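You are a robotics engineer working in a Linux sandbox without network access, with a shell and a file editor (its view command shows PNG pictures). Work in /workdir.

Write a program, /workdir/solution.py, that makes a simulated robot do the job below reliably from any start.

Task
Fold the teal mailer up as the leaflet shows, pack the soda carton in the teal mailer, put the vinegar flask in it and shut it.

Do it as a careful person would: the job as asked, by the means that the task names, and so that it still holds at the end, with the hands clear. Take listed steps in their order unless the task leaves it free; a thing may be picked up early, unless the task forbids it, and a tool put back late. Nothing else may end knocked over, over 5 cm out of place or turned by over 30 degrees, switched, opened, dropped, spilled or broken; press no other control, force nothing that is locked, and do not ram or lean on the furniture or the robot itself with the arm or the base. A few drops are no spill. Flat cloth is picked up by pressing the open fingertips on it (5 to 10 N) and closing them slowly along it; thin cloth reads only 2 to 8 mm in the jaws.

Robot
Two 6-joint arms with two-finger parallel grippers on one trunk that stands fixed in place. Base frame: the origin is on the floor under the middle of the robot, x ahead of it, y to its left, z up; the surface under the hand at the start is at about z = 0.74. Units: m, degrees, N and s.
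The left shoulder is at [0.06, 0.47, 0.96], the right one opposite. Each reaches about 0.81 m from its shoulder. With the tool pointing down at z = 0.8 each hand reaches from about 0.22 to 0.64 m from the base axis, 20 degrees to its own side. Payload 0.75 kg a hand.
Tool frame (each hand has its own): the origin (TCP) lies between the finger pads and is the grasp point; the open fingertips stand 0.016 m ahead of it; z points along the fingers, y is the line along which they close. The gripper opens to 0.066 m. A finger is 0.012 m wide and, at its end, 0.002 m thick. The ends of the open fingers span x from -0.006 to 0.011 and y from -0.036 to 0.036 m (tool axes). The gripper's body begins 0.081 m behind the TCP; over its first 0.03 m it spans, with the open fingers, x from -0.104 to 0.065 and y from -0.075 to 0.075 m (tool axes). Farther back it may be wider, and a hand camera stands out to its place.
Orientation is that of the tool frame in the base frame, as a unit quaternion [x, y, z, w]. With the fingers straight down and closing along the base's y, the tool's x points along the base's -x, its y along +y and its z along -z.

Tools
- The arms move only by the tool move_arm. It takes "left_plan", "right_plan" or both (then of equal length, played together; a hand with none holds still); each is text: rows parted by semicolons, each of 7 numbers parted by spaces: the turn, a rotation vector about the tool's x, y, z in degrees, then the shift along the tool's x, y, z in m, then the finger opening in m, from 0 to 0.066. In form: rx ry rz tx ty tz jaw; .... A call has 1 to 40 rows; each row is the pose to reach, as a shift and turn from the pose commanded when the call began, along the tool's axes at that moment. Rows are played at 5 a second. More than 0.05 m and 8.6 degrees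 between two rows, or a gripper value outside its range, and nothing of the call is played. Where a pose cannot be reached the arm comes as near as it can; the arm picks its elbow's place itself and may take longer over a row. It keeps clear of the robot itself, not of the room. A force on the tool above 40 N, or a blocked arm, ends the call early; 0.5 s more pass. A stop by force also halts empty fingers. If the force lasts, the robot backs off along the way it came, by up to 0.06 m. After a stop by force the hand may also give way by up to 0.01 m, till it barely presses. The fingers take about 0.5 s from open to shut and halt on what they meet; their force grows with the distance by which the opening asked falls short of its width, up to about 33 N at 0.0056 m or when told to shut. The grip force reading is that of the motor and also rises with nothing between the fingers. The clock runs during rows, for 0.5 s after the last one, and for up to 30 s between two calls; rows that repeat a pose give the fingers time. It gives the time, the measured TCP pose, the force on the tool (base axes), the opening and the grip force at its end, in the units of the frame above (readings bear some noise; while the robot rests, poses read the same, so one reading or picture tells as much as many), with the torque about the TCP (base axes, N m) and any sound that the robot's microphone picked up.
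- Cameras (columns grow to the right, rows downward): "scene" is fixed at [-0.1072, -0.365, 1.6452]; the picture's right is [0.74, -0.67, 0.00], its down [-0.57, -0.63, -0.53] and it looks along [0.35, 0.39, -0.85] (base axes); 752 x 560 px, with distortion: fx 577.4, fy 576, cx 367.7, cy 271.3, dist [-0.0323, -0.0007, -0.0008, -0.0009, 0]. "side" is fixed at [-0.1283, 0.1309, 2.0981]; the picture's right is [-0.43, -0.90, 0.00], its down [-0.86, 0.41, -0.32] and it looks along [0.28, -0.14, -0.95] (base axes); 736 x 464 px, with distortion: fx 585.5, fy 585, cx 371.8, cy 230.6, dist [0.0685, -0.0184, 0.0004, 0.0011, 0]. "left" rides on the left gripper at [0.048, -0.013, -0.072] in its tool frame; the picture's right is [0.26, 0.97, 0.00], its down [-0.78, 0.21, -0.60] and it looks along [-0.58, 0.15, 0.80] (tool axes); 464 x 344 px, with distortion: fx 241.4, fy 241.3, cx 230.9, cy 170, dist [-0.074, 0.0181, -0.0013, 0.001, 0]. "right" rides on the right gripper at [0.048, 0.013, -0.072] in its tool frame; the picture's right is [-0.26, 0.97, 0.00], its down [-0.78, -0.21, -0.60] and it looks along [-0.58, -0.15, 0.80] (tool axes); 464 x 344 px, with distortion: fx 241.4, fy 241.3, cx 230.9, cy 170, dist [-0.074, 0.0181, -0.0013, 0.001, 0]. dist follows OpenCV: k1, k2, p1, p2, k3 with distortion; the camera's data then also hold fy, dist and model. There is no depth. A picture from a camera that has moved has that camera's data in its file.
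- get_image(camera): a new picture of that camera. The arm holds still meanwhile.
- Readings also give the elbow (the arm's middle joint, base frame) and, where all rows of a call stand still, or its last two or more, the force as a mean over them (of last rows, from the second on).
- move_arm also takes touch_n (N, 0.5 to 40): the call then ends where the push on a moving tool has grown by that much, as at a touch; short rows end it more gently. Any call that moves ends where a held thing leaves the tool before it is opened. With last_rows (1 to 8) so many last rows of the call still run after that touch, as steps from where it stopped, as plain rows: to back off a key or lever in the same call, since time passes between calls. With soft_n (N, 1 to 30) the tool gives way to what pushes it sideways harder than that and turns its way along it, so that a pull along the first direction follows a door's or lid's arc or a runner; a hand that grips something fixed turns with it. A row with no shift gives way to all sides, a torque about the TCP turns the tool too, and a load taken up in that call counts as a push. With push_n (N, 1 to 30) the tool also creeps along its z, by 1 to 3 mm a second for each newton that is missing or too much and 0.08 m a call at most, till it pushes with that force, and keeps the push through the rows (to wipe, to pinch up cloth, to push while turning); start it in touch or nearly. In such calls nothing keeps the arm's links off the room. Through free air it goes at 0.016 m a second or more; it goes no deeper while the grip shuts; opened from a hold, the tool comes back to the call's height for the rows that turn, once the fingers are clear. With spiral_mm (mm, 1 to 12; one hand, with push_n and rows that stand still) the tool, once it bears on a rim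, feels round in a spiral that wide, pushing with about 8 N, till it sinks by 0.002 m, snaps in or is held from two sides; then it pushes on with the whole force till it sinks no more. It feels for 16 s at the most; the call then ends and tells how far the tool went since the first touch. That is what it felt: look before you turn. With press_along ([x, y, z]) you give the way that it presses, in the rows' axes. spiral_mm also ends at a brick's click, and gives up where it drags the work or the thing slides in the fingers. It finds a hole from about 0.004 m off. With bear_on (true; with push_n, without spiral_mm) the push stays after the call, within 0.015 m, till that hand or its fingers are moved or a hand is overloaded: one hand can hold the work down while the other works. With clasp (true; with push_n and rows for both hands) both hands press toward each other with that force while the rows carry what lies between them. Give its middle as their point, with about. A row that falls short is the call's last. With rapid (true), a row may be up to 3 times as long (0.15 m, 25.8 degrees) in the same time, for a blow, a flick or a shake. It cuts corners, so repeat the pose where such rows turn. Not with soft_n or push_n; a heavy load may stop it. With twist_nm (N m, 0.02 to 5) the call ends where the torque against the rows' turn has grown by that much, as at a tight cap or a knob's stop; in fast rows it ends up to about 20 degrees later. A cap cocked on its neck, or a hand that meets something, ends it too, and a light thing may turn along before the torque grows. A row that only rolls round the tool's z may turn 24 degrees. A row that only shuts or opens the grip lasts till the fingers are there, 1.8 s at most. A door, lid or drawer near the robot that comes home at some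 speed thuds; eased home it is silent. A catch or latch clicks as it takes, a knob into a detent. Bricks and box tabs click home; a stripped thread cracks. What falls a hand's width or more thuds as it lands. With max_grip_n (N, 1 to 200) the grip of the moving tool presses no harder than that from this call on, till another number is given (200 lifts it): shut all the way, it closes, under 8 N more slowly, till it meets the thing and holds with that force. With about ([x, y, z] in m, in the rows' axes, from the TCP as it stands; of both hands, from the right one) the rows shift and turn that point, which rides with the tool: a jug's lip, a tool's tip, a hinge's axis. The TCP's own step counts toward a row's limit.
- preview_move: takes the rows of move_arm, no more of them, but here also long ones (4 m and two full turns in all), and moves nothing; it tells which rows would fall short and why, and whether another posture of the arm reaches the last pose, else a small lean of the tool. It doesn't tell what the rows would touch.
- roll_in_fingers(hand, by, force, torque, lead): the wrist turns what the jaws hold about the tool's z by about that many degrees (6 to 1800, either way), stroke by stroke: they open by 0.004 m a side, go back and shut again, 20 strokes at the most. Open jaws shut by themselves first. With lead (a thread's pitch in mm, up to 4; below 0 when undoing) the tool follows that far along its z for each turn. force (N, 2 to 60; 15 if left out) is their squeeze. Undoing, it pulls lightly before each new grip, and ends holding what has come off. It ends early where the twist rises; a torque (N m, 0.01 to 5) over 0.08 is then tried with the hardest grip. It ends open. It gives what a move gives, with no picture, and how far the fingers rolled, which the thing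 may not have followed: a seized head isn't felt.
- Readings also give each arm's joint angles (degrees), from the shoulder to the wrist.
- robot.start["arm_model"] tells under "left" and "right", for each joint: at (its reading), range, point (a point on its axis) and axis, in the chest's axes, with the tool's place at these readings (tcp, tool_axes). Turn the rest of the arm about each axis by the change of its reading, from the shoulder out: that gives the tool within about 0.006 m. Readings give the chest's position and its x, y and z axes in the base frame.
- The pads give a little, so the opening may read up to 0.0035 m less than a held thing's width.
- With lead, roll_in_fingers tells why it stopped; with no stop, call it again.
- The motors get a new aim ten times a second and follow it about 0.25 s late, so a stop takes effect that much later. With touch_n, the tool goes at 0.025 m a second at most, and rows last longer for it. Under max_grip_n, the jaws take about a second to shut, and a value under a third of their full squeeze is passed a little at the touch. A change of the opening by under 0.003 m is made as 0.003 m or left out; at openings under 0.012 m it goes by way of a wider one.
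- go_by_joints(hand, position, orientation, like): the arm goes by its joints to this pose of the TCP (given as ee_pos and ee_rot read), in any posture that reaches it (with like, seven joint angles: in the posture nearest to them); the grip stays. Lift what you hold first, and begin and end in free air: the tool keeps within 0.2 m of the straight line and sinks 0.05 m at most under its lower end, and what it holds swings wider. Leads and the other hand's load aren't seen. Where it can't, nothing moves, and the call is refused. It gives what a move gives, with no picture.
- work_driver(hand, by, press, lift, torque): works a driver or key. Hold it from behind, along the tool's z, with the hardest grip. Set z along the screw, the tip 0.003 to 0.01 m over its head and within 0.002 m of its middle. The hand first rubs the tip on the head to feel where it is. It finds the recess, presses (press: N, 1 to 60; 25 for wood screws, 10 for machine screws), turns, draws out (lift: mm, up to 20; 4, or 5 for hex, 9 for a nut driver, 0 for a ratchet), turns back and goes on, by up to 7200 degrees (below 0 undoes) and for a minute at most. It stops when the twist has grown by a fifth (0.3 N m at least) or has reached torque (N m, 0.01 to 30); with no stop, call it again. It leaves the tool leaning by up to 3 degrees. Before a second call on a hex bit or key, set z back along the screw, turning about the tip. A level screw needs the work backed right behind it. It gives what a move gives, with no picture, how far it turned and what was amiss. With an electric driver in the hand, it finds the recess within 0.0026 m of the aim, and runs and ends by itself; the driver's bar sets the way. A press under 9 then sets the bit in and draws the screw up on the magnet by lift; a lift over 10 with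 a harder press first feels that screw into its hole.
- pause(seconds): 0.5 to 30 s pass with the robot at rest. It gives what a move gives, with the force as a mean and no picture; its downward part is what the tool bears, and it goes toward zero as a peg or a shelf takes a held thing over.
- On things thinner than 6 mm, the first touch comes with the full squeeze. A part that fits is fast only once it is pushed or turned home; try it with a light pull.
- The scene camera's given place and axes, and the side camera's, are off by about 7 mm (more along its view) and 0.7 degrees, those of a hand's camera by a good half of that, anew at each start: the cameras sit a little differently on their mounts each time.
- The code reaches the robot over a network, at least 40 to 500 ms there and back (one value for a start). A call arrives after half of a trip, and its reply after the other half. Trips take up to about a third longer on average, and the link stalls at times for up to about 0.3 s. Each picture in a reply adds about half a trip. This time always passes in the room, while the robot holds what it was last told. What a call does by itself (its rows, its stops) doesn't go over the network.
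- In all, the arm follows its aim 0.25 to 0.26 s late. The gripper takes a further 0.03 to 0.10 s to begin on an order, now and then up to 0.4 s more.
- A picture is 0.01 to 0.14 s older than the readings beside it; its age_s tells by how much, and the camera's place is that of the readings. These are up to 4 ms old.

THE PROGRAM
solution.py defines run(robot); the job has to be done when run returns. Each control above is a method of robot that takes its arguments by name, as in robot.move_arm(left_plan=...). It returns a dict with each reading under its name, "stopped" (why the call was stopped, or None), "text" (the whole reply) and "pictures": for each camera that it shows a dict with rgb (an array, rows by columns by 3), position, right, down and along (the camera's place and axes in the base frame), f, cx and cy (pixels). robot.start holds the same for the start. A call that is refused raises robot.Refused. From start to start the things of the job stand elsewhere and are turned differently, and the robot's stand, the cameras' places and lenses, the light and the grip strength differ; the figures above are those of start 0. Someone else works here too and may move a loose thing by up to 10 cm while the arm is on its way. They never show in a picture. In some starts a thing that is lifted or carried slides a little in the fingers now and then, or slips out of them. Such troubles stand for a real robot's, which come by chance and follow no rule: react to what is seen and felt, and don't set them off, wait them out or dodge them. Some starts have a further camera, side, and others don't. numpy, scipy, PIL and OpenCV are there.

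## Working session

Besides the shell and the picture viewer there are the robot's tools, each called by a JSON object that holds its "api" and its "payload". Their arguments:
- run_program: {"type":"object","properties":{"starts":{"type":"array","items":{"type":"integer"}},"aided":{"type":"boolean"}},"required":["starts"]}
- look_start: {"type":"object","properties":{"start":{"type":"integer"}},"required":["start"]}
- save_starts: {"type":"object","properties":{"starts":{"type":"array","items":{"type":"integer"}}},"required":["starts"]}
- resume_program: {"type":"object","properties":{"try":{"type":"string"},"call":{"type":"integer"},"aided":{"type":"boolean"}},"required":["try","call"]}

Start 0 reads:
time: 0.0
left_ee_pos: [0.3146, 0.1623, 1.0424]
left_ee_rot: [0.001, 1.0, 0.009, -0.007]
left_wrist_force: [0.1, -0.2, 0.3]
left_moment: [-0.06, 0.02, -0.02]
left_gripper_width: 0.066
left_gripper_force: 0.0
left_joint angles: [50.4, 8.6, 0.0, 82.4, 0.0, 90.2, 50.2]
left_elbow: [0.126, 0.39, 1.2481]
right_ee_pos: [0.3361, -0.1054, 0.981]
right_ee_rot: [-0.003, 1.0, -0.009, -0.007]
right_wrist_force: [0.0, 0.8, -1.2]
right_moment: [0.02, -0.02, -0.01]
right_gripper_width: 0.066
right_gripper_force: 0.1
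right_joint angles: [52.9, 21.3, 0.0, 75.8, 0.1, 84.2, 52.5]
right_elbow: [0.1588, -0.339, 1.2182]
chest position: [0.0, -0.0, 0.96]
chest axes: [[1.0, 0.0, 0.0], [0.0, 1.0, 0.0], [0.0, 0.0, 1.0]]
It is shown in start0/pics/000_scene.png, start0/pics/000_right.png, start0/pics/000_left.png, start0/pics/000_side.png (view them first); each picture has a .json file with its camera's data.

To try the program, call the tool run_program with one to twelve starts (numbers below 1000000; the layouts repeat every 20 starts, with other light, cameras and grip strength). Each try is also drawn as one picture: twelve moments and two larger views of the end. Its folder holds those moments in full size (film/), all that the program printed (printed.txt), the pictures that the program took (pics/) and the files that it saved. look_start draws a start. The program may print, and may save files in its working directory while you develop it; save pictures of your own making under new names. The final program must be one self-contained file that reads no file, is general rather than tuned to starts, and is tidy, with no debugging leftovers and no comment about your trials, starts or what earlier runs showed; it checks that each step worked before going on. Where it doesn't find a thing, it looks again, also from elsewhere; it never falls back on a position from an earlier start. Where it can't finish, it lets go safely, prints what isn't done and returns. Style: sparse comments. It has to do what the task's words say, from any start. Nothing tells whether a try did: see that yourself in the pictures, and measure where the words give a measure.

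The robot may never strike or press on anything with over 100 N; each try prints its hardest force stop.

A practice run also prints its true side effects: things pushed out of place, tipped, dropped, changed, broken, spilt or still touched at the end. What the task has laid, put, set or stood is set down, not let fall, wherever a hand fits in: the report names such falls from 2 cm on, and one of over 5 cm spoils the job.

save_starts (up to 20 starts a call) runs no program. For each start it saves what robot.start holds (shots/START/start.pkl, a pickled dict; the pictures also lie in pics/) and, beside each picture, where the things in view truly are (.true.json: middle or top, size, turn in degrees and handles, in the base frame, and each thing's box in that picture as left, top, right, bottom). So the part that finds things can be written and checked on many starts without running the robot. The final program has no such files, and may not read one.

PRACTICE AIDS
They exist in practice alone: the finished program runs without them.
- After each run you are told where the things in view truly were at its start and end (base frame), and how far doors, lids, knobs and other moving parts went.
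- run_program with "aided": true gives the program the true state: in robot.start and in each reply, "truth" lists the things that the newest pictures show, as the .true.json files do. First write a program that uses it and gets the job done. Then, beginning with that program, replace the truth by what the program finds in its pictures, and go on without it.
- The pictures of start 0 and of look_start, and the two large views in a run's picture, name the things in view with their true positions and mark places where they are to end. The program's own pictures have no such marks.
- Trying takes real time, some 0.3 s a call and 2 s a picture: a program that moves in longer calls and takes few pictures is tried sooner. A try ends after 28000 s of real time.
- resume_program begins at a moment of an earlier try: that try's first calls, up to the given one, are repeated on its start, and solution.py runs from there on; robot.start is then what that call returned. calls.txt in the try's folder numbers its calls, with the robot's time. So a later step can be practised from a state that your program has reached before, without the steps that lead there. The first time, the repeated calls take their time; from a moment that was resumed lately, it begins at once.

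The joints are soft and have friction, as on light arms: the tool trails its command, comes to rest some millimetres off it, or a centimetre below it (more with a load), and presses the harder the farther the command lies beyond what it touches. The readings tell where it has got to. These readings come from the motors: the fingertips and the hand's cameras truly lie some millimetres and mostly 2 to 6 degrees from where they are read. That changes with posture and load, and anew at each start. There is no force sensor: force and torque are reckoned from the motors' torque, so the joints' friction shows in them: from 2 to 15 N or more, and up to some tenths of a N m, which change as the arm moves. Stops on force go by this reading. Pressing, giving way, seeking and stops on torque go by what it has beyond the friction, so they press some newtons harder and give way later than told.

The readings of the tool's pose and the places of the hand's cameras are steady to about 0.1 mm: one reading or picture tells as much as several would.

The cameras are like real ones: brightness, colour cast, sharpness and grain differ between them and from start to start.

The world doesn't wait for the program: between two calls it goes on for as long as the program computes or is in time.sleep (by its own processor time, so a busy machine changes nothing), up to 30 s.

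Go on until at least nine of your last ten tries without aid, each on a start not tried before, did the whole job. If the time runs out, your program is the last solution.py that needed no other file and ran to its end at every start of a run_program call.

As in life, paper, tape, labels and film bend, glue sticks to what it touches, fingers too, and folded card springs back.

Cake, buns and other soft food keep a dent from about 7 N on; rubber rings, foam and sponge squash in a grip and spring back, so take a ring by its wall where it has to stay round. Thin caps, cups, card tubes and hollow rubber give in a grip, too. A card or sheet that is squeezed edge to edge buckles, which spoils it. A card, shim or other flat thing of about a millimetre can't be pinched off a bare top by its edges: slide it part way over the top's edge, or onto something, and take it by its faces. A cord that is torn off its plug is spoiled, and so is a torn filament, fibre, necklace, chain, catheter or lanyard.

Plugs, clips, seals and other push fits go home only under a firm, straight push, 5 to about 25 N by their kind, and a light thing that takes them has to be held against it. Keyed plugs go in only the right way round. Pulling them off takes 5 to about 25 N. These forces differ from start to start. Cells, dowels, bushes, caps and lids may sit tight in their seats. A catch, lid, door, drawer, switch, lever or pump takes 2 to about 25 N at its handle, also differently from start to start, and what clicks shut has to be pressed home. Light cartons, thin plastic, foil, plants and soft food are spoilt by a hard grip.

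```bash
cd /workdir; ls -laR . | head -50; cat start0/pics/*.json; nproc; free -g; python3 -c "import numpy, scipy, cv2, PIL; print(numpy.__version__, scipy.__version__, cv2.__version__, PIL.__version__)"; pip list 2>/dev/null
```

```text
.:
total 16
drwxr-xr-x  4 agent agent 4096 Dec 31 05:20 .
drwxr-xr-x 22 root  root  4096 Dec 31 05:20 ..
drwxr-xr-x  2 agent agent 4096 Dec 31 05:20 pics
drwxr-xr-x  3 agent agent 4096 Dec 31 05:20 start0

./pics:
total 8
drwxr-xr-x 2 agent agent 4096 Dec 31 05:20 .
drwxr-xr-x 4 agent agent 4096 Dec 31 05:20 ..

./start0:
total 12
drwxr-xr-x 3 agent agent 4096 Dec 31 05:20 .
drwxr-xr-x 4 agent agent 4096 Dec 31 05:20 ..
drwxr-xr-x 2 agent agent 4096 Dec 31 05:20 pics

./start0/pics:
total 1480
drwxr-xr-x 2 agent agent   4096 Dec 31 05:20 .
drwxr-xr-x 3 agent agent   4096 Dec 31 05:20 ..
-rw-r--r-- 1 agent agent    275 Jan  1  1970 000_left.json
-rw-r--r-- 1 agent agent 221266 Jan  1  1970 000_left.png
-rw-r--r-- 1 agent agent    278 Jan  1  1970 000_right.json
-rw-r--r-- 1 agent agent 226817 Jan  1  1970 000_right.png
-rw-r--r-- 1 agent agent    280 Jan  1  1970 000_scene.json
-rw-r--r-- 1 agent agent 547245 Jan  1  1970 000_scene.png
-rw-r--r-- 1 agent agent    275 Jan  1  1970 000_side.json
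-rw-r--r-- 1 agent agent 483849 Jan  1  1970 000_side.png
{"position": [0.2675, 0.1482, 1.1145], "right": [-0.2547, 0.9669, 0.0215], "down": [0.7849, 0.1936, 0.5886], "along": [0.5649, 0.1668, -0.8081], "f": 241.4, "cx": 230.9, "cy": 170.0, "fy": 241.3, "dist": [-0.074, 0.0181, -0.0013, 0.001, 0], "model": "radial", "age_s": 0.013}{"position": [0.2893, -0.0916, 1.0543], "right": [0.2506, 0.9679, -0.0201], "down": [0.7859, -0.1913, 0.5879], "along": [0.5652, -0.1631, -0.8087], "f": 241.4, "cx": 230.9, "cy": 170.0, "fy": 241.3, "dist": [-0.074, 0.0181, -0.0013, 0.001, 0], "model": "radial", "age_s": 0.035}{"position": [-0.1072, -0.365, 1.6452], "right": [0.7443, -0.6679, 0.0], "down": [-0.5673, -0.6322, -0.5278], "along": [0.3525, 0.3928, -0.8494], "f": 577.4, "cx": 367.7, "cy": 271.3, "fy": 576.0, "dist": [-0.0323, -0.0007, -0.0008, -0.0009, 0], "model": "radial", "age_s": 0.076}{"position": [-0.1283, 0.1309, 2.0981], "right": [-0.4295, -0.9031, 0.0], "down": [-0.857, 0.4076, -0.3154], "along": [0.2848, -0.1354, -0.949], "f": 585.5, "cx": 371.8, "cy": 230.6, "fy": 585.0, "dist": [0.0685, -0.0184, 0.0004, 0.0011, 0], "model": "radial", "age_s": 0.07}2
               total        used        free      shared  buff/cache   available
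Mem:               3           0           3           0           0           3
Swap:              0           0           0
2.3.5 1.16.1 4.12.0 12.3.0
```

View /workdir/start0/pics/000_scene.png

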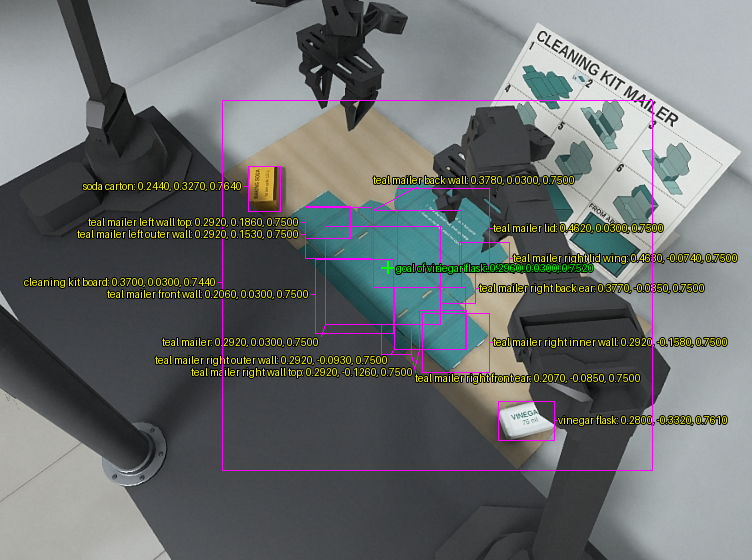

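View /workdir/start0/pics/000_side.png

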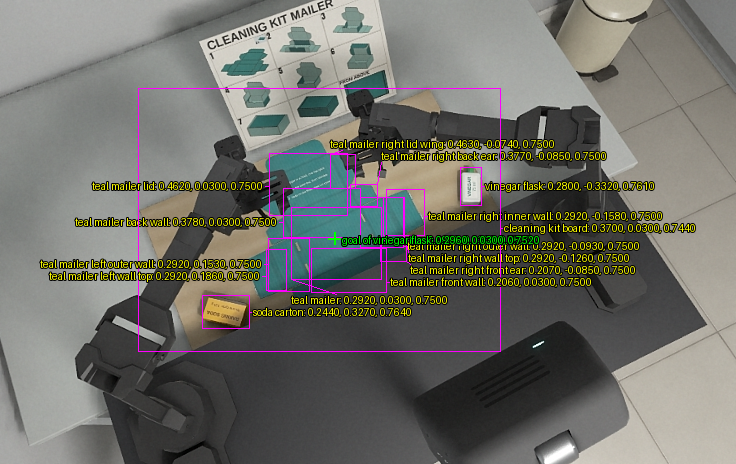

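View /workdir/start0/pics/000_left.png

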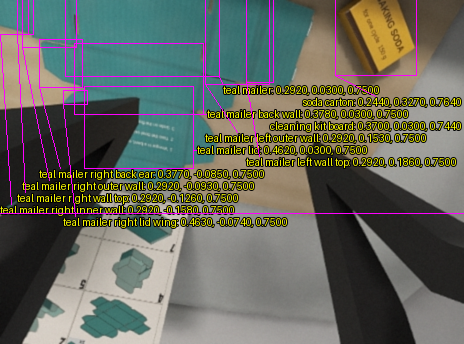

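View /workdir/start0/pics/000_right.png

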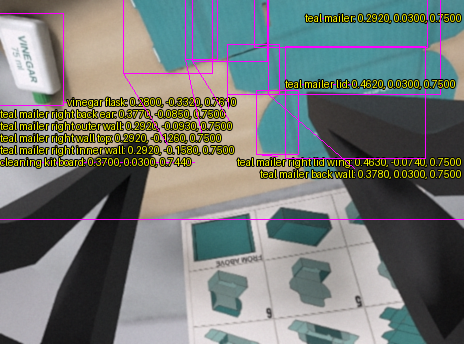

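{"api": "save_starts", "payload": {"starts": [0,1,2,3,4,5,6,7,8,9,10,11,12,13,14,15,16,17,18,19]}}

```text
shots/0: start.pkl, pics/000_scene.true.json, pics/000_right.true.json, pics/000_left.true.json, pics/000_side.true.json
shots/1: start.pkl, pics/000_scene.true.json, pics/000_right.true.json, pics/000_left.true.json, pics/000_side.true.json
shots/2: start.pkl, pics/000_scene.true.json, pics/000_right.true.json, pics/000_left.true.json, pics/000_side.true.json
shots/3: start.pkl, pics/000_scene.true.json, pics/000_right.true.json, pics/000_left.true.json, pics/000_side.true.json
shots/4: start.pkl, pics/000_scene.true.json, pics/000_right.true.json, pics/000_left.true.json, pics/000_side.true.json
shots/5: start.pkl, pics/000_scene.true.json, pics/000_right.true.json, pics/000_left.true.json, pics/000_side.true.json
shots/6: start.pkl, pics/000_scene.true.json, pics/000_right.true.json, pics/000_left.true.json, pics/000_side.true.json
shots/7: start.pkl, pics/000_scene.true.json, pics/000_right.true.json, pics/000_left.true.json, pics/000_side.true.json
shots/8: start.pkl, pics/000_scene.true.json, pics/000_right.true.json, pics/000_left.true.json, pics/000_side.true.json
shots/9: start.pkl, pics/000_scene.true.json, pics/000_right.true.json, pics/000_left.true.json, pics/000_side.true.json
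shots/10: start.pkl, pics/000_scene.true.json, pics/000_right.true.json, pics/000_left.true.json, pics/000_side.true.json
shots/11: start.pkl, pics/000_scene.true.json, pics/000_right.true.json, pics/000_left.true.json, pics/000_side.true.json
shots/12: start.pkl, pics/000_scene.true.json, pics/000_right.true.json, pics/000_left.true.json, pics/000_side.true.json
shots/13: start.pkl, pics/000_scene.true.json, pics/000_right.true.json, pics/000_left.true.json, pics/000_side.true.json
shots/14: start.pkl, pics/000_scene.true.json, pics/000_right.true.json, pics/000_left.true.json, pics/000_side.true.json
shots/15: start.pkl, pics/000_scene.true.json, pics/000_right.true.json, pics/000_left.true.json, pics/000_side.true.json
shots/16: start.pkl, pics/000_scene.true.json, pics/000_right.true.json, pics/000_left.true.json, pics/000_side.true.json
shots/17: start.pkl, pics/000_scene.true.json, pics/000_right.true.json, pics/000_left.true.json, pics/000_side.true.json
shots/18: start.pkl, pics/000_scene.true.json, pics/000_right.true.json, pics/000_left.true.json, pics/000_side.true.json
shots/19: start.pkl, pics/000_scene.true.json, pics/000_right.true.json, pics/000_left.true.json, pics/000_side.true.json
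```

```bash
cd /workdir; ls -la shots/0 shots/0/pics; cat shots/0/pics/000_scene.true.json; echo; python3 -c "
import pickle
d=pickle.load(open('shots/0/start.pkl','rb'))
for k,v in d.items():
    if k=='pictures':
        for c,p in v.items(): print(c,{kk:(vv if kk!='rgb' else vv.shape) for kk,vv in p.items()})
    else: print(k,':',v)
"
```

```text
shots/0:
total 3188
drwxr-xr-x  3 agent agent    4096 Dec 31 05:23 .
drwxr-xr-x 22 agent agent    4096 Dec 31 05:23 ..
drwxr-xr-x  2 agent agent    4096 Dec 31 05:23 pics
-rw-r--r--  1 agent agent 3251058 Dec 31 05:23 start.pkl

shots/0/pics:
total 1452
drwxr-xr-x 2 agent agent   4096 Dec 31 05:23 .
drwxr-xr-x 3 agent agent   4096 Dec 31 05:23 ..
-rw-r--r-- 1 agent agent    275 Jan  1  1970 000_left.json
-rw-r--r-- 1 agent agent 206598 Jan  1  1970 000_left.png
-rw-r--r-- 1 agent agent   3189 Jan  1  1970 000_left.true.json
-rw-r--r-- 1 agent agent    278 Jan  1  1970 000_right.json
-rw-r--r-- 1 agent agent 214618 Jan  1  1970 000_right.png
-rw-r--r-- 1 agent agent   3147 Jan  1  1970 000_right.true.json
-rw-r--r-- 1 agent agent    280 Jan  1  1970 000_scene.json
-rw-r--r-- 1 agent agent 539625 Jan  1  1970 000_scene.png
-rw-r--r-- 1 agent agent   3306 Jan  1  1970 000_scene.true.json
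-rw-r--r-- 1 agent agent    275 Jan  1  1970 000_side.json
-rw-r--r-- 1 agent agent 475276 Jan  1  1970 000_side.png
-rw-r--r-- 1 agent agent   3305 Jan  1  1970 000_side.true.json
{"time_s": 0.0, "things": [{"name": "teal mailer", "centre": [0.292, 0.03, 0.75], "size": [0.186, 0.113, 0.003], "yaw": -90.0, "tilt": 0, "foot_top_z": [0.749, 0.752], "box": [325, 226, 440, 324]}, {"name": "soda carton", "centre": [0.244, 0.327, 0.764], "size": [0.09, 0.055, 0.03], "yaw": 52.0, "tilt": 0, "foot_top_z": [0.749, 0.779], "box": [248, 166, 280, 211]}, {"name": "teal mailer inside", "top": [0.296, 0.03, 0.752], "size": [0.142, 0.086], "yaw": -90.0}, {"name": "vinegar flask", "centre": [0.28, -0.332, 0.761], "size": [0.096, 0.046, 0.024], "yaw": -28.0, "tilt": 0, "foot_top_z": [0.749, 0.773], "box": [498, 401, 554, 440]}, {"name": "teal mailer right back ear", "centre": [0.377, -0.085, 0.75], "handles": [[0.373, -0.104, 0.75]], "moves": "turns", "axis": [-1.0, 0.0, 0.0], "pivot": [0.379, -0.06, 0.75], "now": 0.0, "shut_open": [90.0, 0.0], "box": [440, 269, 475, 303]}, {"name": "teal mailer right outer wall", "centre": [0.292, -0.093, 0.75], "moves": "turns", "axis": [-1.0, 0.0, 0.0], "pivot": [0.292, -0.063, 0.75], "now": 0.0, "shut_open": [90.0, 0.0], "box": [394, 287, 465, 349]}, {"name": "teal mailer right wall top", "centre": [0.292, -0.126, 0.75], "moves": "turns", "axis": [-1.0, 0.0, 0.0], "pivot": [0.292, -0.122, 0.75], "now": -0.0, "shut_open": [90.0, 0.0], "box": [419, 310, 466, 349]}, {"name": "teal mailer right inner wall", "centre": [0.292, -0.158, 0.75], "handles": [[0.292, -0.179, 0.75]], "moves": "turns", "axis": [-1.0, 0.0, 0.0], "pivot": [0.292, -0.129, 0.75], "now": -0.0, "shut_open": [90.0, 0.0], "box": [422, 313, 489, 372]}, {"name": "teal mailer right front ear",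 "centre": [0.207, -0.085, 0.75], "handles": [[0.211, -0.104, 0.75]], "moves": "turns", "axis": [-1.0, 0.0, 0.0], "pivot": [0.205, -0.06, 0.75], "now": -0.0, "shut_open": [90.0, 0.0], "box": [381, 324, 411, 354]}, {"name": "teal mailer right lid wing", "centre": [0.463, -0.074, 0.75], "handles": [[0.475, -0.094, 0.75]], "moves": "turns", "axis": [-1.0, 0.0, 0.0], "pivot": [0.461, -0.052, 0.75], "now": 0.0, "shut_open": [90.0, 0.0], "box": [459, 242, 509, 270]}, {"name": "teal mailer back wall", "centre": [0.378, 0.03, 0.75], "moves": "turns", "axis": [0.0, -1.0, 0.0], "pivot": [0.348, 0.03, 0.75], "now": -0.0, "shut_open": [90.0, 0.0], "box": [373, 210, 461, 287]}, {"name": "cleaning kit board", "centre": [0.37, 0.03, 0.744], "size": [0.8, 0.41, 0.009], "yaw": -90.0, "tilt": 0, "foot_top_z": [0.74, 0.749], "box": [222, 100, 652, 470]}, {"name": "teal mailer left outer wall", "centre": [0.292, 0.153, 0.75], "moves": "turns", "axis": [1.0, 0.0, 0.0], "pivot": [0.292, 0.123, 0.75], "now": 0.0, "shut_open": [90.0, 0.0], "box": [305, 207, 371, 258]}, {"name": "teal mailer lid", "centre": [0.462, 0.03, 0.75], "moves": "turns", "axis": [0.0, -1.0, 0.0], "pivot": [0.407, 0.03, 0.75], "now": -0.0, "shut_open": [90.0, 0.0], "box": [397, 188, 489, 265]}, {"name": "teal mailer left wall top", "centre": [0.292, 0.186, 0.75], "moves": "turns", "axis": [1.0, 0.0, 0.0], "pivot": [0.292, 0.182, 0.75], "now": -0.0, "shut_open": [90.0, 0.0], "box": [305, 206, 350, 238]}, {"name": "teal mailer front wall", "centre": [0.206, 0.03, 0.75], "moves": "turns", "axis": [0.0, 1.0, 0.0], "pivot": [0.235, 0.03, 0.75], "now": 0.0, "shut_open": [90.0, 0.0], "box": [315, 259, 393, 333]}]}
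stopped : None
text : time: 0.0
left_ee_pos: [0.3146, 0.1623, 1.0424]
left_ee_rot: [0.001, 1.0, 0.009, -0.007]
left_wrist_force: [0.1, -0.2, 0.3]
left_moment: [-0.06, 0.02, -0.02]
left_gripper_width: 0.066
left_gripper_force: 0.0
left_joint angles: [50.4, 8.6, 0.0, 82.4, 0.0, 90.2, 50.2]
left_elbow: [0.126, 0.39, 1.2481]
right_ee_pos: [0.3361, -0.1054, 0.981]
right_ee_rot: [-0.003, 1.0, -0.009, -0.007]
right_wrist_force: [0.0, 0.8, -1.2]
right_moment: [0.02, -0.02, -0.01]
right_gripper_width: 0.066
right_gripper_force: 0.1
right_joint angles: [52.9, 21.3, 0.0, 75.8, 0.1, 84.2, 52.5]
right_elbow: [0.1588, -0.339, 1.2182]
chest position: [0.0, -0.0, 0.96]
chest axes: [[1.0, 0.0, 0.0], [0.0, 1.0, 0.0], [0.0, 0.0, 1.0]]
time : 0.0
left_ee_pos : [0.3146, 0.1623, 1.0424]
left_ee_rot : [0.001, 1.0, 0.009, -0.007]
left_wrist_force : [0.1, -0.2, 0.3]
left_moment : [-0.06, 0.02, -0.02]
left_gripper_width : 0.066
left_gripper_force : 0.0
left_joint angles : [50.4, 8.6, 0.0, 82.4, 0.0, 90.2, 50.2]
left_elbow : [0.126, 0.39, 1.2481]
right_ee_pos : [0.3361, -0.1054, 0.981]
right_ee_rot : [-0.003, 1.0, -0.009, -0.007]
right_wrist_force : [0.0, 0.8, -1.2]
right_moment : [0.02, -0.02, -0.01]
right_gripper_width : 0.066
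right_gripper_force : 0.1
right_joint angles : [52.9, 21.3, 0.0, 75.8, 0.1, 84.2, 52.5]
right_elbow : [0.1588, -0.339, 1.2182]
chest position : [0.0, -0.0, 0.96]
chest axes : [[1.0, 0.0, 0.0], [0.0, 1.0, 0.0], [0.0, 0.0, 1.0]]
scene {'position': array([-0.1072, -0.365 ,  1.6452]), 'right': array([ 0.7443, -0.6679,  0.    ]), 'down': array([-0.5673, -0.6322, -0.5278]), 'along': array([ 0.3525,  0.3928, -0.8494]), 'f': 577.4, 'cx': 367.7, 'cy': 271.3, 'fy': 576.0, 'dist': array([-0.0323, -0.0007, -0.0008, -0.0009,  0.    ]), 'model': 'radial', 'age_s': 0.076, 'rgb': (560, 752, 3)}
right {'position': array([ 0.2893, -0.0916,  1.0543]), 'right': array([ 0.2506,  0.9679, -0.0201]), 'down': array([ 0.7859, -0.1913,  0.5879]), 'along': array([ 0.5652, -0.1631, -0.8087]), 'f': 241.4, 'cx': 230.9, 'cy': 170.0, 'fy': 241.3, 'dist': array([-0.074 ,  0.0181, -0.0013,  0.001 ,  0.    ]), 'model': 'radial', 'age_s': 0.035, 'rgb': (344, 464, 3)}
left {'position': array([0.2675, 0.1482, 1.1145]), 'right': array([-0.2547,  0.9669,  0.0215]), 'down': array([0.7849, 0.1936, 0.5886]), 'along': array([ 0.5649,  0.1668, -0.8081]), 'f': 241.4, 'cx': 230.9, 'cy': 170.0, 'fy': 241.3, 'dist': array([-0.074 ,  0.0181, -0.0013,  0.001 ,  0.    ]), 'model': 'radial', 'age_s': 0.013, 'rgb': (344, 464, 3)}
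side {'position': array([-0.1283,  0.1309,  2.0981]), 'right': array([-0.4295, -0.9031,  0.    ]), 'down': array([-0.857 ,  0.4076, -0.3154]), 'along': array([ 0.2848, -0.1354, -0.949 ]), 'f': 585.5, 'cx': 371.8, 'cy': 230.6, 'fy': 585.0, 'dist': array([ 0.0685, -0.0184,  0.0004,  0.0011,  0.    ]), 'model': 'radial', 'age_s': 0.07, 'rgb': (464, 736, 3)}
arm_model : {'left': {'at': [50.37, 8.63, 0.0, 82.43, 0.03, 90.22, 50.25], 'range': [[-175.0, 175.0], [-104.0, 70.0], [0.0, 0.0], [2.0, 178.0], [-175.0, 175.0], [-105.0, 126.0], [-175.0, 175.0]], 'point': [[0.06, 0.47, -0.048], [0.06, 0.47, 0.0], [0.06, 0.47, 0.0], [0.1263, 0.39, 0.2877], [0.2538, 0.236, 0.284], [0.3176, 0.159, 0.2821], [0.3161, 0.1608, 0.1774]], 'axis': [[0.0, 0.0, -1.0], [0.7702, 0.6379, 0.0], [0.0, 0.0, 0.0], [0.7702, 0.6379, 0.0], [-0.6377, 0.77, 0.0185], [0.7701, 0.6379, -0.0005], [0.0147, -0.0169, 0.9997]], 'slides': [False, False, False, False, False, False, False], 'tcp': [0.3147, 0.1624, 0.0824], 'tool_axes': [[-0.9999, 0.0012, 0.0139], [0.0015, 0.9999, 0.0169], [-0.0139, 0.0169, -0.9998]]}, 'right': {'at': [52.87, 21.29, 0.0, 75.81, 0.07, 84.25, 52.51], 'range': [[-175.0, 175.0], [-104.0, 70.0], [0.0, 0.0], [2.0, 178.0], [-175.0, 175.0], [-105.0, 126.0], [-175.0, 175.0]], 'point': [[0.06, -0.47, -0.0481], [0.06, -0.47, 0.0], [0.06, -0.47, 0.0], [0.1592, -0.3389, 0.2579], [0.279, -0.1807, 0.2332], [0.3389, -0.1016, 0.2208], [0.3373, -0.1035, 0.1161]], 'axis': [[0.0, 0.0, 1.0], [-0.7973, 0.6036, 0.0], [0.0, 0.0, 0.0], [-0.7973, 0.6036, 0.0], [0.599, 0.7912, -0.1236], [-0.7972, 0.6037, 0.0012], [-0.0152, -0.018, -0.9997]], 'slides': [False, False, False, False, False, False, False], 'tcp': [0.336, -0.1052, 0.0211], 'tool_axes': [[-0.9999, -0.0052, 0.0145], [-0.0054, 0.9998, -0.0179], [-0.0144, -0.018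, -0.9997]]}}
```

```bash
cd /workdir; python3 -c "
import json,pickle
for s in range(20):
    T={}
    for c in ['scene','side','left','right']:
        for t in json.load(open(f'shots/{s}/pics/000_{c}.true.json'))['things']: T[t['name']]=t
    d=pickle.load(open(f'shots/{s}/start.pkl','rb'))
    print('---',s, d['left_ee_pos'], d['right_ee_pos'], d['chest position'], d['arm_model']['left']['point'][1], d['pictures']['scene']['position'],d['pictures']['side']['position'])
    for n,t in T.items():
        if 'size' in t: print('   ',n,t.get('centre',t.get('top')),t['size'],t['yaw'],t.get('foot_top_z'))
    print('   ',[n.split('mailer ')[-1] for n in T if 'size' not in T[n]])
"
python3 -c "
from PIL import Image
for cam in ['scene','side']:
  for k in range(2):
    W=Image.new('RGB',(752*3//4*4,560*3//4*3))
    for i in range(10):
        im=Image.open(f'/workdir/shots/{k*10+i}/pics/000_{cam}.png'); im=im.resize((im.width*3//4,im.height*3//4))
        W.paste(im,((i%4)*564,(i//4)*420))
    W.save(f'/tmp/m_{cam}{k}.png')
"
```

```text
--- 0 [0.3146, 0.1623, 1.0424] [0.3361, -0.1054, 0.981] [0.0, -0.0, 0.96] [0.06, 0.47, 0.0] [-0.1072 -0.365   1.6452] [-0.1283  0.1309  2.0981]
    teal mailer [0.292, 0.03, 0.75] [0.186, 0.113, 0.003] -90.0 [0.749, 0.752]
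    soda carton [0.244, 0.327, 0.764] [0.09, 0.055, 0.03] 52.0 [0.749, 0.779]
    teal mailer inside [0.296, 0.03, 0.752] [0.142, 0.086] -90.0 None
    vinegar flask [0.28, -0.332, 0.761] [0.096, 0.046, 0.024] -28.0 [0.749, 0.773]
    cleaning kit board [0.37, 0.03, 0.744] [0.8, 0.41, 0.009] -90.0 [0.74, 0.749]
    ['right back ear', 'right outer wall', 'right wall top', 'right inner wall', 'right front ear', 'right lid wing', 'back wall', 'left outer wall', 'lid', 'left wall top', 'front wall']
--- 1 [0.3701, 0.1937, 1.0208] [0.2823, -0.0577, 1.0606] [0.0001, 0.0, 0.96] [0.06, 0.47, 0.0] [ 0.2892 -0.6731  1.405 ] [ 0.0027 -0.0025  2.0858]
    teal mailer [0.342, 0.03, 0.75] [0.186, 0.113, 0.003] -90.0 [0.749, 0.752]
    soda carton [0.341, 0.353, 0.764] [0.09, 0.055, 0.03] -56.0 [0.749, 0.779]
    teal mailer inside [0.346, 0.03, 0.752] [0.142, 0.086] -90.0 None
    vinegar flask [0.408, -0.262, 0.761] [0.096, 0.046, 0.024] -134.0 [0.749, 0.773]
    cleaning kit board [0.42, 0.03, 0.744] [0.8, 0.41, 0.009] -90.0 [0.74, 0.749]
    ['left wall top', 'left inner wall', 'left outer wall', 'left back ear', 'left front ear', 'left lid wing', 'right front ear', 'right outer wall', 'back wall', 'front wall', 'right wall top']
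--- 2 [0.3241, 0.1423, 1.0159] [0.3785, -0.1739, 0.9754] [0.0, 0.0002, 0.96] [0.06, 0.47, 0.0] [0.6453 0.6058 1.4878] [0.2232 0.0803 1.7826]
    teal mailer [0.342, -0.02, 0.75] [0.186, 0.113, 0.003] -90.0 [0.749, 0.752]
    soda carton [0.39, 0.328, 0.764] [0.09, 0.055, 0.03] -5.0 [0.749, 0.779]
    teal mailer inside [0.346, -0.02, 0.752] [0.142, 0.086] -90.0 None
    vinegar flask [0.429, -0.343, 0.761] [0.096, 0.046, 0.024] -8.0 [0.749, 0.773]
    cleaning kit board [0.42, -0.02, 0.744] [0.8, 0.41, 0.009] -90.0 [0.74, 0.749]
    ['right wall top', 'right inner wall', 'right outer wall', 'right back ear', 'right front ear', 'left wall top', 'left inner wall', 'right lid wing', 'left outer wall', 'left front ear', 'back wall']
--- 3 [0.458, 0.3118, 1.0086] [0.2837, -0.0507, 1.0762] [0.0001, 0.0001, 0.96] [0.06, 0.47, 0.0] [-0.4077 -0.7175  2.1428] [ 0.2256 -0.0886  1.7943]
    teal mailer [0.342, 0.08, 0.75] [0.186, 0.113, 0.003] -90.0 [0.749, 0.752]
    soda carton [0.439, 0.368, 0.764] [0.09, 0.055, 0.03] 65.0 [0.749, 0.779]
    teal mailer inside [0.346, 0.08, 0.752] [0.142, 0.086] -90.0 None
    vinegar flask [0.309, -0.242, 0.761] [0.096, 0.046, 0.024] 150.0 [0.749, 0.773]
    ['left back ear', 'left inner wall', 'left wall top', 'left lid wing', 'left outer wall', 'right front ear', 'right wall top', 'right outer wall', 'right inner wall', 'left front ear', 'back wall', 'lid']
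--- 4 [0.32, 0.1501, 1.0356] [0.3388, -0.0959, 1.0321] [0.0001, -0.0001, 0.96] [0.06, 0.47, 0.0] [-0.009  -0.4609  1.6331] [-0.0621 -0.0181  2.1286]
    teal mailer [0.342, 0.03, 0.75] [0.186, 0.113, 0.003] -90.0 [0.749, 0.752]
    soda carton [0.285, 0.327, 0.764] [0.09, 0.055, 0.03] -69.0 [0.749, 0.779]
    teal mailer inside [0.346, 0.03, 0.752] [0.142, 0.086] -90.0 None
    vinegar flask [0.438, -0.312, 0.761] [0.096, 0.046, 0.024] 46.0 [0.749, 0.773]
    ['right outer wall', 'right wall top', 'left outer wall', 'left wall top', 'left front ear', 'right inner wall', 'right front ear', 'left inner wall', 'right back ear', 'left back ear', 'front wall', 'back wall']
--- 5 [0.3279, 0.1336, 1.0499] [0.3225, -0.1438, 1.0134] [0.0001, 0.0, 0.9599] [0.06, 0.47, 0.0] [ 0.0566 -0.7149  1.3553] [ 0.16   -0.1383  1.793 ]
    teal mailer [0.342, 0.03, 0.75] [0.186, 0.113, 0.003] -90.0 [0.749, 0.752]
    soda carton [0.32, 0.354, 0.764] [0.09, 0.055, 0.03] 16.0 [0.749, 0.779]
    teal mailer inside [0.346, 0.03, 0.752] [0.142, 0.086] -90.0 None
    vinegar flask [0.323, -0.307, 0.761] [0.096, 0.046, 0.024] 147.0 [0.749, 0.773]
    ['right wall top', 'right inner wall', 'right outer wall', 'right front ear', 'right back ear', 'left outer wall', 'left wall top', 'left front ear', 'left inner wall', 'left back ear', 'front wall', 'back wall']
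--- 6 [0.3207, 0.1492, 1.013] [0.3324, -0.1175, 1.0247] [-0.0001, -0.0001, 0.9602] [0.06, 0.47, 0.0] [ 0.1481 -0.748   1.3529] [ 0.0622 -0.1085  1.7452]
    teal mailer [0.342, 0.03, 0.75] [0.186, 0.113, 0.003] -90.0 [0.749, 0.752]
    soda carton [0.426, 0.302, 0.764] [0.09, 0.055, 0.03] 19.0 [0.749, 0.779]
    teal mailer inside [0.346, 0.03, 0.752] [0.142, 0.086] -90.0 None
    vinegar flask [0.285, -0.317, 0.761] [0.096, 0.046, 0.024] -117.0 [0.749, 0.773]
    ['left outer wall', 'left wall top', 'left front ear', 'right wall top', 'left inner wall', 'right outer wall', 'right inner wall', 'left back ear', 'right front ear', 'right back ear', 'front wall', 'back wall']
--- 7 [0.285, 0.0499, 1.0552] [0.3097, -0.1714, 1.0674] [0.0001, 0.0001, 0.9601] [0.06, 0.47, 0.0] [0.2504 0.5474 1.5778] [ 0.1688 -0.1496  1.7893]
    teal mailer [0.292, -0.07, 0.75] [0.186, 0.113, 0.003] -90.0 [0.749, 0.752]
    soda carton [0.382, 0.296, 0.764] [0.09, 0.055, 0.03] -177.0 [0.749, 0.779]
    teal mailer inside [0.296, -0.07, 0.752] [0.142, 0.086] -90.0 None
    vinegar flask [0.409, -0.375, 0.761] [0.096, 0.046, 0.024] 122.0 [0.749, 0.773]
    ['left outer wall', 'left wall top', 'left inner wall', 'left front ear', 'left back ear', 'right outer wall', 'right wall top', 'right back ear', 'right inner wall', 'right front ear', 'back wall', 'front wall']
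--- 8 [0.3238, 0.1415, 1.0604] [0.3148, -0.1605, 1.0763] [-0.0001, 0.0, 0.9599] [0.06, 0.47, 0.0] [ 0.8758 -0.292   1.63  ] [ 0.0615 -0.0672  1.7803]
    teal mailer [0.342, -0.02, 0.75] [0.186, 0.113, 0.003] -90.0 [0.749, 0.752]
    soda carton [0.36, 0.35, 0.764] [0.09, 0.055, 0.03] -133.0 [0.749, 0.779]
    teal mailer inside [0.346, -0.02, 0.752] [0.142, 0.086] -90.0 None
    vinegar flask [0.359, -0.359, 0.761] [0.096, 0.046, 0.024] 10.0 [0.749, 0.773]
    ['left wall top', 'left inner wall', 'left outer wall', 'left front ear', 'right outer wall', 'right wall top', 'left back ear', 'right inner wall', 'right front ear', 'right back ear', 'front wall', 'back wall']
--- 9 [0.3265, 0.1363, 1.0058] [0.4154, -0.2533, 1.024] [-0.0001, -0.0001, 0.96] [0.06, 0.47, 0.0] [ 0.8413 -0.5242  1.5214] [ 0.2615 -0.3215  1.7709]
    teal mailer [0.342, -0.02, 0.75] [0.186, 0.113, 0.003] -90.0 [0.749, 0.752]
    soda carton [0.42, 0.328, 0.764] [0.09, 0.055, 0.03] 124.0 [0.749, 0.779]
    teal mailer inside [0.346, -0.02, 0.752] [0.142, 0.086] -90.0 None
    vinegar flask [0.389, -0.374, 0.761] [0.096, 0.046, 0.024] -18.0 [0.749, 0.773]
    ['left wall top', 'left inner wall', 'left outer wall', 'left front ear', 'left back ear', 'right inner wall', 'right wall top', 'right back ear', 'right outer wall', 'front wall', 'back wall', 'right lid wing']
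--- 10 [0.312, 0.1678, 1.0471] [0.2647, -0.116, 1.0746] [0.0001, -0.0, 0.96] [0.06, 0.47, 0.0] [0.1227 0.657  1.4169] [ 0.1549 -0.1629  1.7269]
    teal mailer [0.292, 0.03, 0.75] [0.186, 0.113, 0.003] -90.0 [0.749, 0.752]
    soda carton [0.418, 0.327, 0.764] [0.09, 0.055, 0.03] 179.0 [0.749, 0.779]
    teal mailer inside [0.296, 0.03, 0.752] [0.142, 0.086] -90.0 None
    vinegar flask [0.392, -0.289, 0.761] [0.096, 0.046, 0.024] 32.0 [0.749, 0.773]
    cleaning kit board [0.37, 0.03, 0.744] [0.8, 0.41, 0.009] -90.0 [0.74, 0.749]
    ['left outer wall', 'left wall top', 'left inner wall', 'left back ear', 'left front ear', 'right wall top', 'right outer wall', 'right inner wall', 'right front ear', 'back wall', 'left lid wing']
--- 11 [0.2666, 0.1149, 1.0715] [0.2729, -0.0944, 1.0684] [0.0, -0.0001, 0.9599] [0.06, 0.47, 0.0] [0.1885 0.5483 1.6553] [ 0.0689 -0.093   1.7976]
    teal mailer [0.342, 0.03, 0.75] [0.186, 0.113, 0.003] -90.0 [0.749, 0.752]
    soda carton [0.284, 0.327, 0.764] [0.09, 0.055, 0.03] -105.0 [0.749, 0.779]
    teal mailer inside [0.346, 0.03, 0.752] [0.142, 0.086] -90.0 None
    vinegar flask [0.436, -0.328, 0.761] [0.096, 0.046, 0.024] -14.0 [0.749, 0.773]
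    ['right front ear', 'left front ear', 'right outer wall', 'right wall top', 'right inner wall', 'front wall', 'left outer wall', 'left wall top', 'left inner wall', 'right back ear', 'left back ear', 'back wall']
--- 12 [0.3097, 0.172, 1.0576] [0.2755, -0.0855, 1.0648] [-0.0, 0.0002, 0.9601] [0.06, 0.47, 0.0] [0.1098 0.6657 1.4523] [ 0.204  -0.0737  1.7874]
    teal mailer [0.342, 0.03, 0.75] [0.186, 0.113, 0.003] -90.0 [0.749, 0.752]
    soda carton [0.331, 0.31, 0.764] [0.09, 0.055, 0.03] 109.0 [0.749, 0.779]
    teal mailer inside [0.346, 0.03, 0.752] [0.142, 0.086] -90.0 None
    vinegar flask [0.321, -0.309, 0.761] [0.096, 0.046, 0.024] -18.0 [0.749, 0.773]
    ['left outer wall', 'left wall top', 'left inner wall', 'left front ear', 'right front ear', 'right outer wall', 'right wall top', 'left back ear', 'right inner wall', 'front wall', 'right back ear', 'back wall']
--- 13 [0.3949, 0.2045, 0.9808] [0.3194, -0.1513, 1.0098] [-0.0002, -0.0, 0.9601] [0.06, 0.47, 0.0] [-0.2455 -0.8365  2.194 ] [ 0.0622 -0.1013  2.1194]
    teal mailer [0.342, 0.03, 0.75] [0.186, 0.113, 0.003] -90.0 [0.749, 0.752]
    soda carton [0.287, 0.312, 0.764] [0.09, 0.055, 0.03] -122.0 [0.749, 0.779]
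    teal mailer inside [0.346, 0.03, 0.752] [0.142, 0.086] -90.0 None
    vinegar flask [0.345, -0.335, 0.761] [0.096, 0.046, 0.024] -177.0 [0.749, 0.773]
    ['left inner wall', 'left wall top', 'left back ear', 'left outer wall', 'right inner wall', 'right wall top', 'right outer wall', 'left lid wing', 'right front ear', 'left front ear', 'right back ear', 'back wall']
--- 14 [0.3312, 0.122, 0.9854] [0.3681, -0.1958, 0.9824] [-0.0002, -0.0, 0.9601] [0.06, 0.47, 0.0] [0.1859 0.6693 1.458 ] [ 0.1673 -0.2079  1.7769]
    teal mailer [0.337, -0.011, 0.75] [0.186, 0.113, 0.003] -90.0 [0.749, 0.752]
    soda carton [0.356, 0.32, 0.764] [0.09, 0.055, 0.03] -136.0 [0.749, 0.779]
    teal mailer inside [0.341, -0.011, 0.752] [0.142, 0.086] -90.0 None
    vinegar flask [0.418, -0.371, 0.761] [0.096, 0.046, 0.024] 95.0 [0.749, 0.773]
    ['right inner wall', 'right wall top', 'left outer wall', 'left wall top', 'right outer wall', 'left inner wall', 'right back ear', 'left front ear', 'left back ear', 'right front ear', 'right lid wing', 'front wall']
--- 15 [0.4347, 0.3407, 1.023] [0.2835, -0.0533, 1.0744] [0.0001, -0.0, 0.9602] [0.06, 0.47, 0.0] [ 0.9259 -0.3822  1.4393] [0.2107 0.0737 1.8235]
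    teal mailer [0.342, 0.08, 0.75] [0.186, 0.113, 0.003] -90.0 [0.749, 0.752]
    soda carton [0.356, 0.421, 0.764] [0.09, 0.055, 0.03] 107.0 [0.749, 0.779]
    teal mailer inside [0.346, 0.08, 0.752] [0.142, 0.086] -90.0 None
    vinegar flask [0.286, -0.267, 0.761] [0.096, 0.046, 0.024] -62.0 [0.749, 0.773]
    ['left inner wall', 'left wall top', 'left back ear', 'left outer wall', 'left lid wing', 'right front ear', 'right outer wall', 'right wall top', 'right inner wall', 'front wall', 'right back ear', 'left front ear']
--- 16 [0.2791, 0.0773, 1.0585] [0.3739, -0.1848, 1.0004] [0.0, 0.0002, 0.9598] [0.06, 0.47, 0.0] [ 0.2242 -0.7482  1.4173] [ 0.0378 -0.364   2.075 ]
    teal mailer [0.34, -0.028, 0.75] [0.186, 0.113, 0.003] -90.0 [0.749, 0.752]
    soda carton [0.389, 0.356, 0.764] [0.09, 0.055, 0.03] -154.0 [0.749, 0.779]
    teal mailer inside [0.344, -0.028, 0.752] [0.142, 0.086] -90.0 None
    vinegar flask [0.458, -0.372, 0.761] [0.096, 0.046, 0.024] -87.0 [0.749, 0.773]
    cleaning kit board [0.418, -0.028, 0.744] [0.8, 0.41, 0.009] -90.0 [0.74, 0.749]
    ['right wall top', 'right inner wall', 'right outer wall', 'right back ear', 'right front ear', 'right lid wing', 'back wall', 'left front ear', 'left outer wall', 'left wall top', 'front wall']
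--- 17 [0.353, 0.2246, 1.0536] [0.3403, -0.0897, 0.9946] [0.0001, 0.0001, 0.9599] [0.06, 0.47, 0.0] [0.1475 0.7111 1.4266] [0.0671 0.1872 1.728 ]
    teal mailer [0.342, 0.03, 0.75] [0.186, 0.113, 0.003] -90.0 [0.749, 0.752]
    soda carton [0.335, 0.347, 0.764] [0.09, 0.055, 0.03] -104.0 [0.749, 0.779]
    teal mailer inside [0.346, 0.03, 0.752] [0.142, 0.086] -90.0 None
    vinegar flask [0.334, -0.272, 0.761] [0.096, 0.046, 0.024] -74.0 [0.749, 0.773]
    cleaning kit board [0.42, 0.03, 0.744] [0.8, 0.41, 0.009] -90.0 [0.74, 0.749]
    ['right outer wall', 'right wall top', 'right inner wall', 'right front ear', 'right back ear', 'front wall', 'back wall', 'right lid wing', 'left inner wall', 'left wall top', 'left outer wall']
--- 18 [0.3864, 0.2272, 1.0277] [0.2757, -0.0868, 1.0797] [-0.0001, -0.0, 0.9601] [0.06, 0.47, 0.0] [0.0565 0.7327 1.3875] [0.0356 0.074  1.7259]
    teal mailer [0.34, 0.056, 0.75] [0.186, 0.113, 0.003] -90.0 [0.749, 0.752]
    soda carton [0.335, 0.333, 0.764] [0.09, 0.055, 0.03] 31.0 [0.749, 0.779]
    teal mailer inside [0.344, 0.056, 0.752] [0.142, 0.086] -90.0 None
    vinegar flask [0.299, -0.216, 0.761] [0.096, 0.046, 0.024] -179.0 [0.749, 0.773]
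    cleaning kit board [0.418, 0.056, 0.744] [0.8, 0.41, 0.009] -90.0 [0.74, 0.749]
    ['left wall top', 'left inner wall', 'left outer wall', 'left back ear', 'left front ear', 'left lid wing', 'back wall', 'right front ear', 'right wall top', 'right outer wall', 'right inner wall']
--- 19 [0.4663, 0.3466, 1.0005] [0.2865, -0.0297, 1.0809] [-0.0, -0.0001, 0.9601] [0.06, 0.47, 0.0] [-0.2747 -0.5394  1.8284] [-0.0307  0.1494  2.1188]
    teal mailer [0.342, 0.08, 0.75] [0.186, 0.113, 0.003] -90.0 [0.749, 0.752]
    soda carton [0.349, 0.401, 0.764] [0.09, 0.055, 0.03] 73.0 [0.749, 0.779]
    teal mailer inside [0.346, 0.08, 0.752] [0.142, 0.086] -90.0 None
    vinegar flask [0.29, -0.262, 0.761] [0.096, 0.046, 0.024] 104.0 [0.749, 0.773]
    ['left inner wall', 'left back ear', 'left wall top', 'left lid wing', 'left outer wall', 'right front ear', 'right outer wall', 'right wall top', 'right inner wall', 'front wall', 'right back ear', 'left front ear']
```

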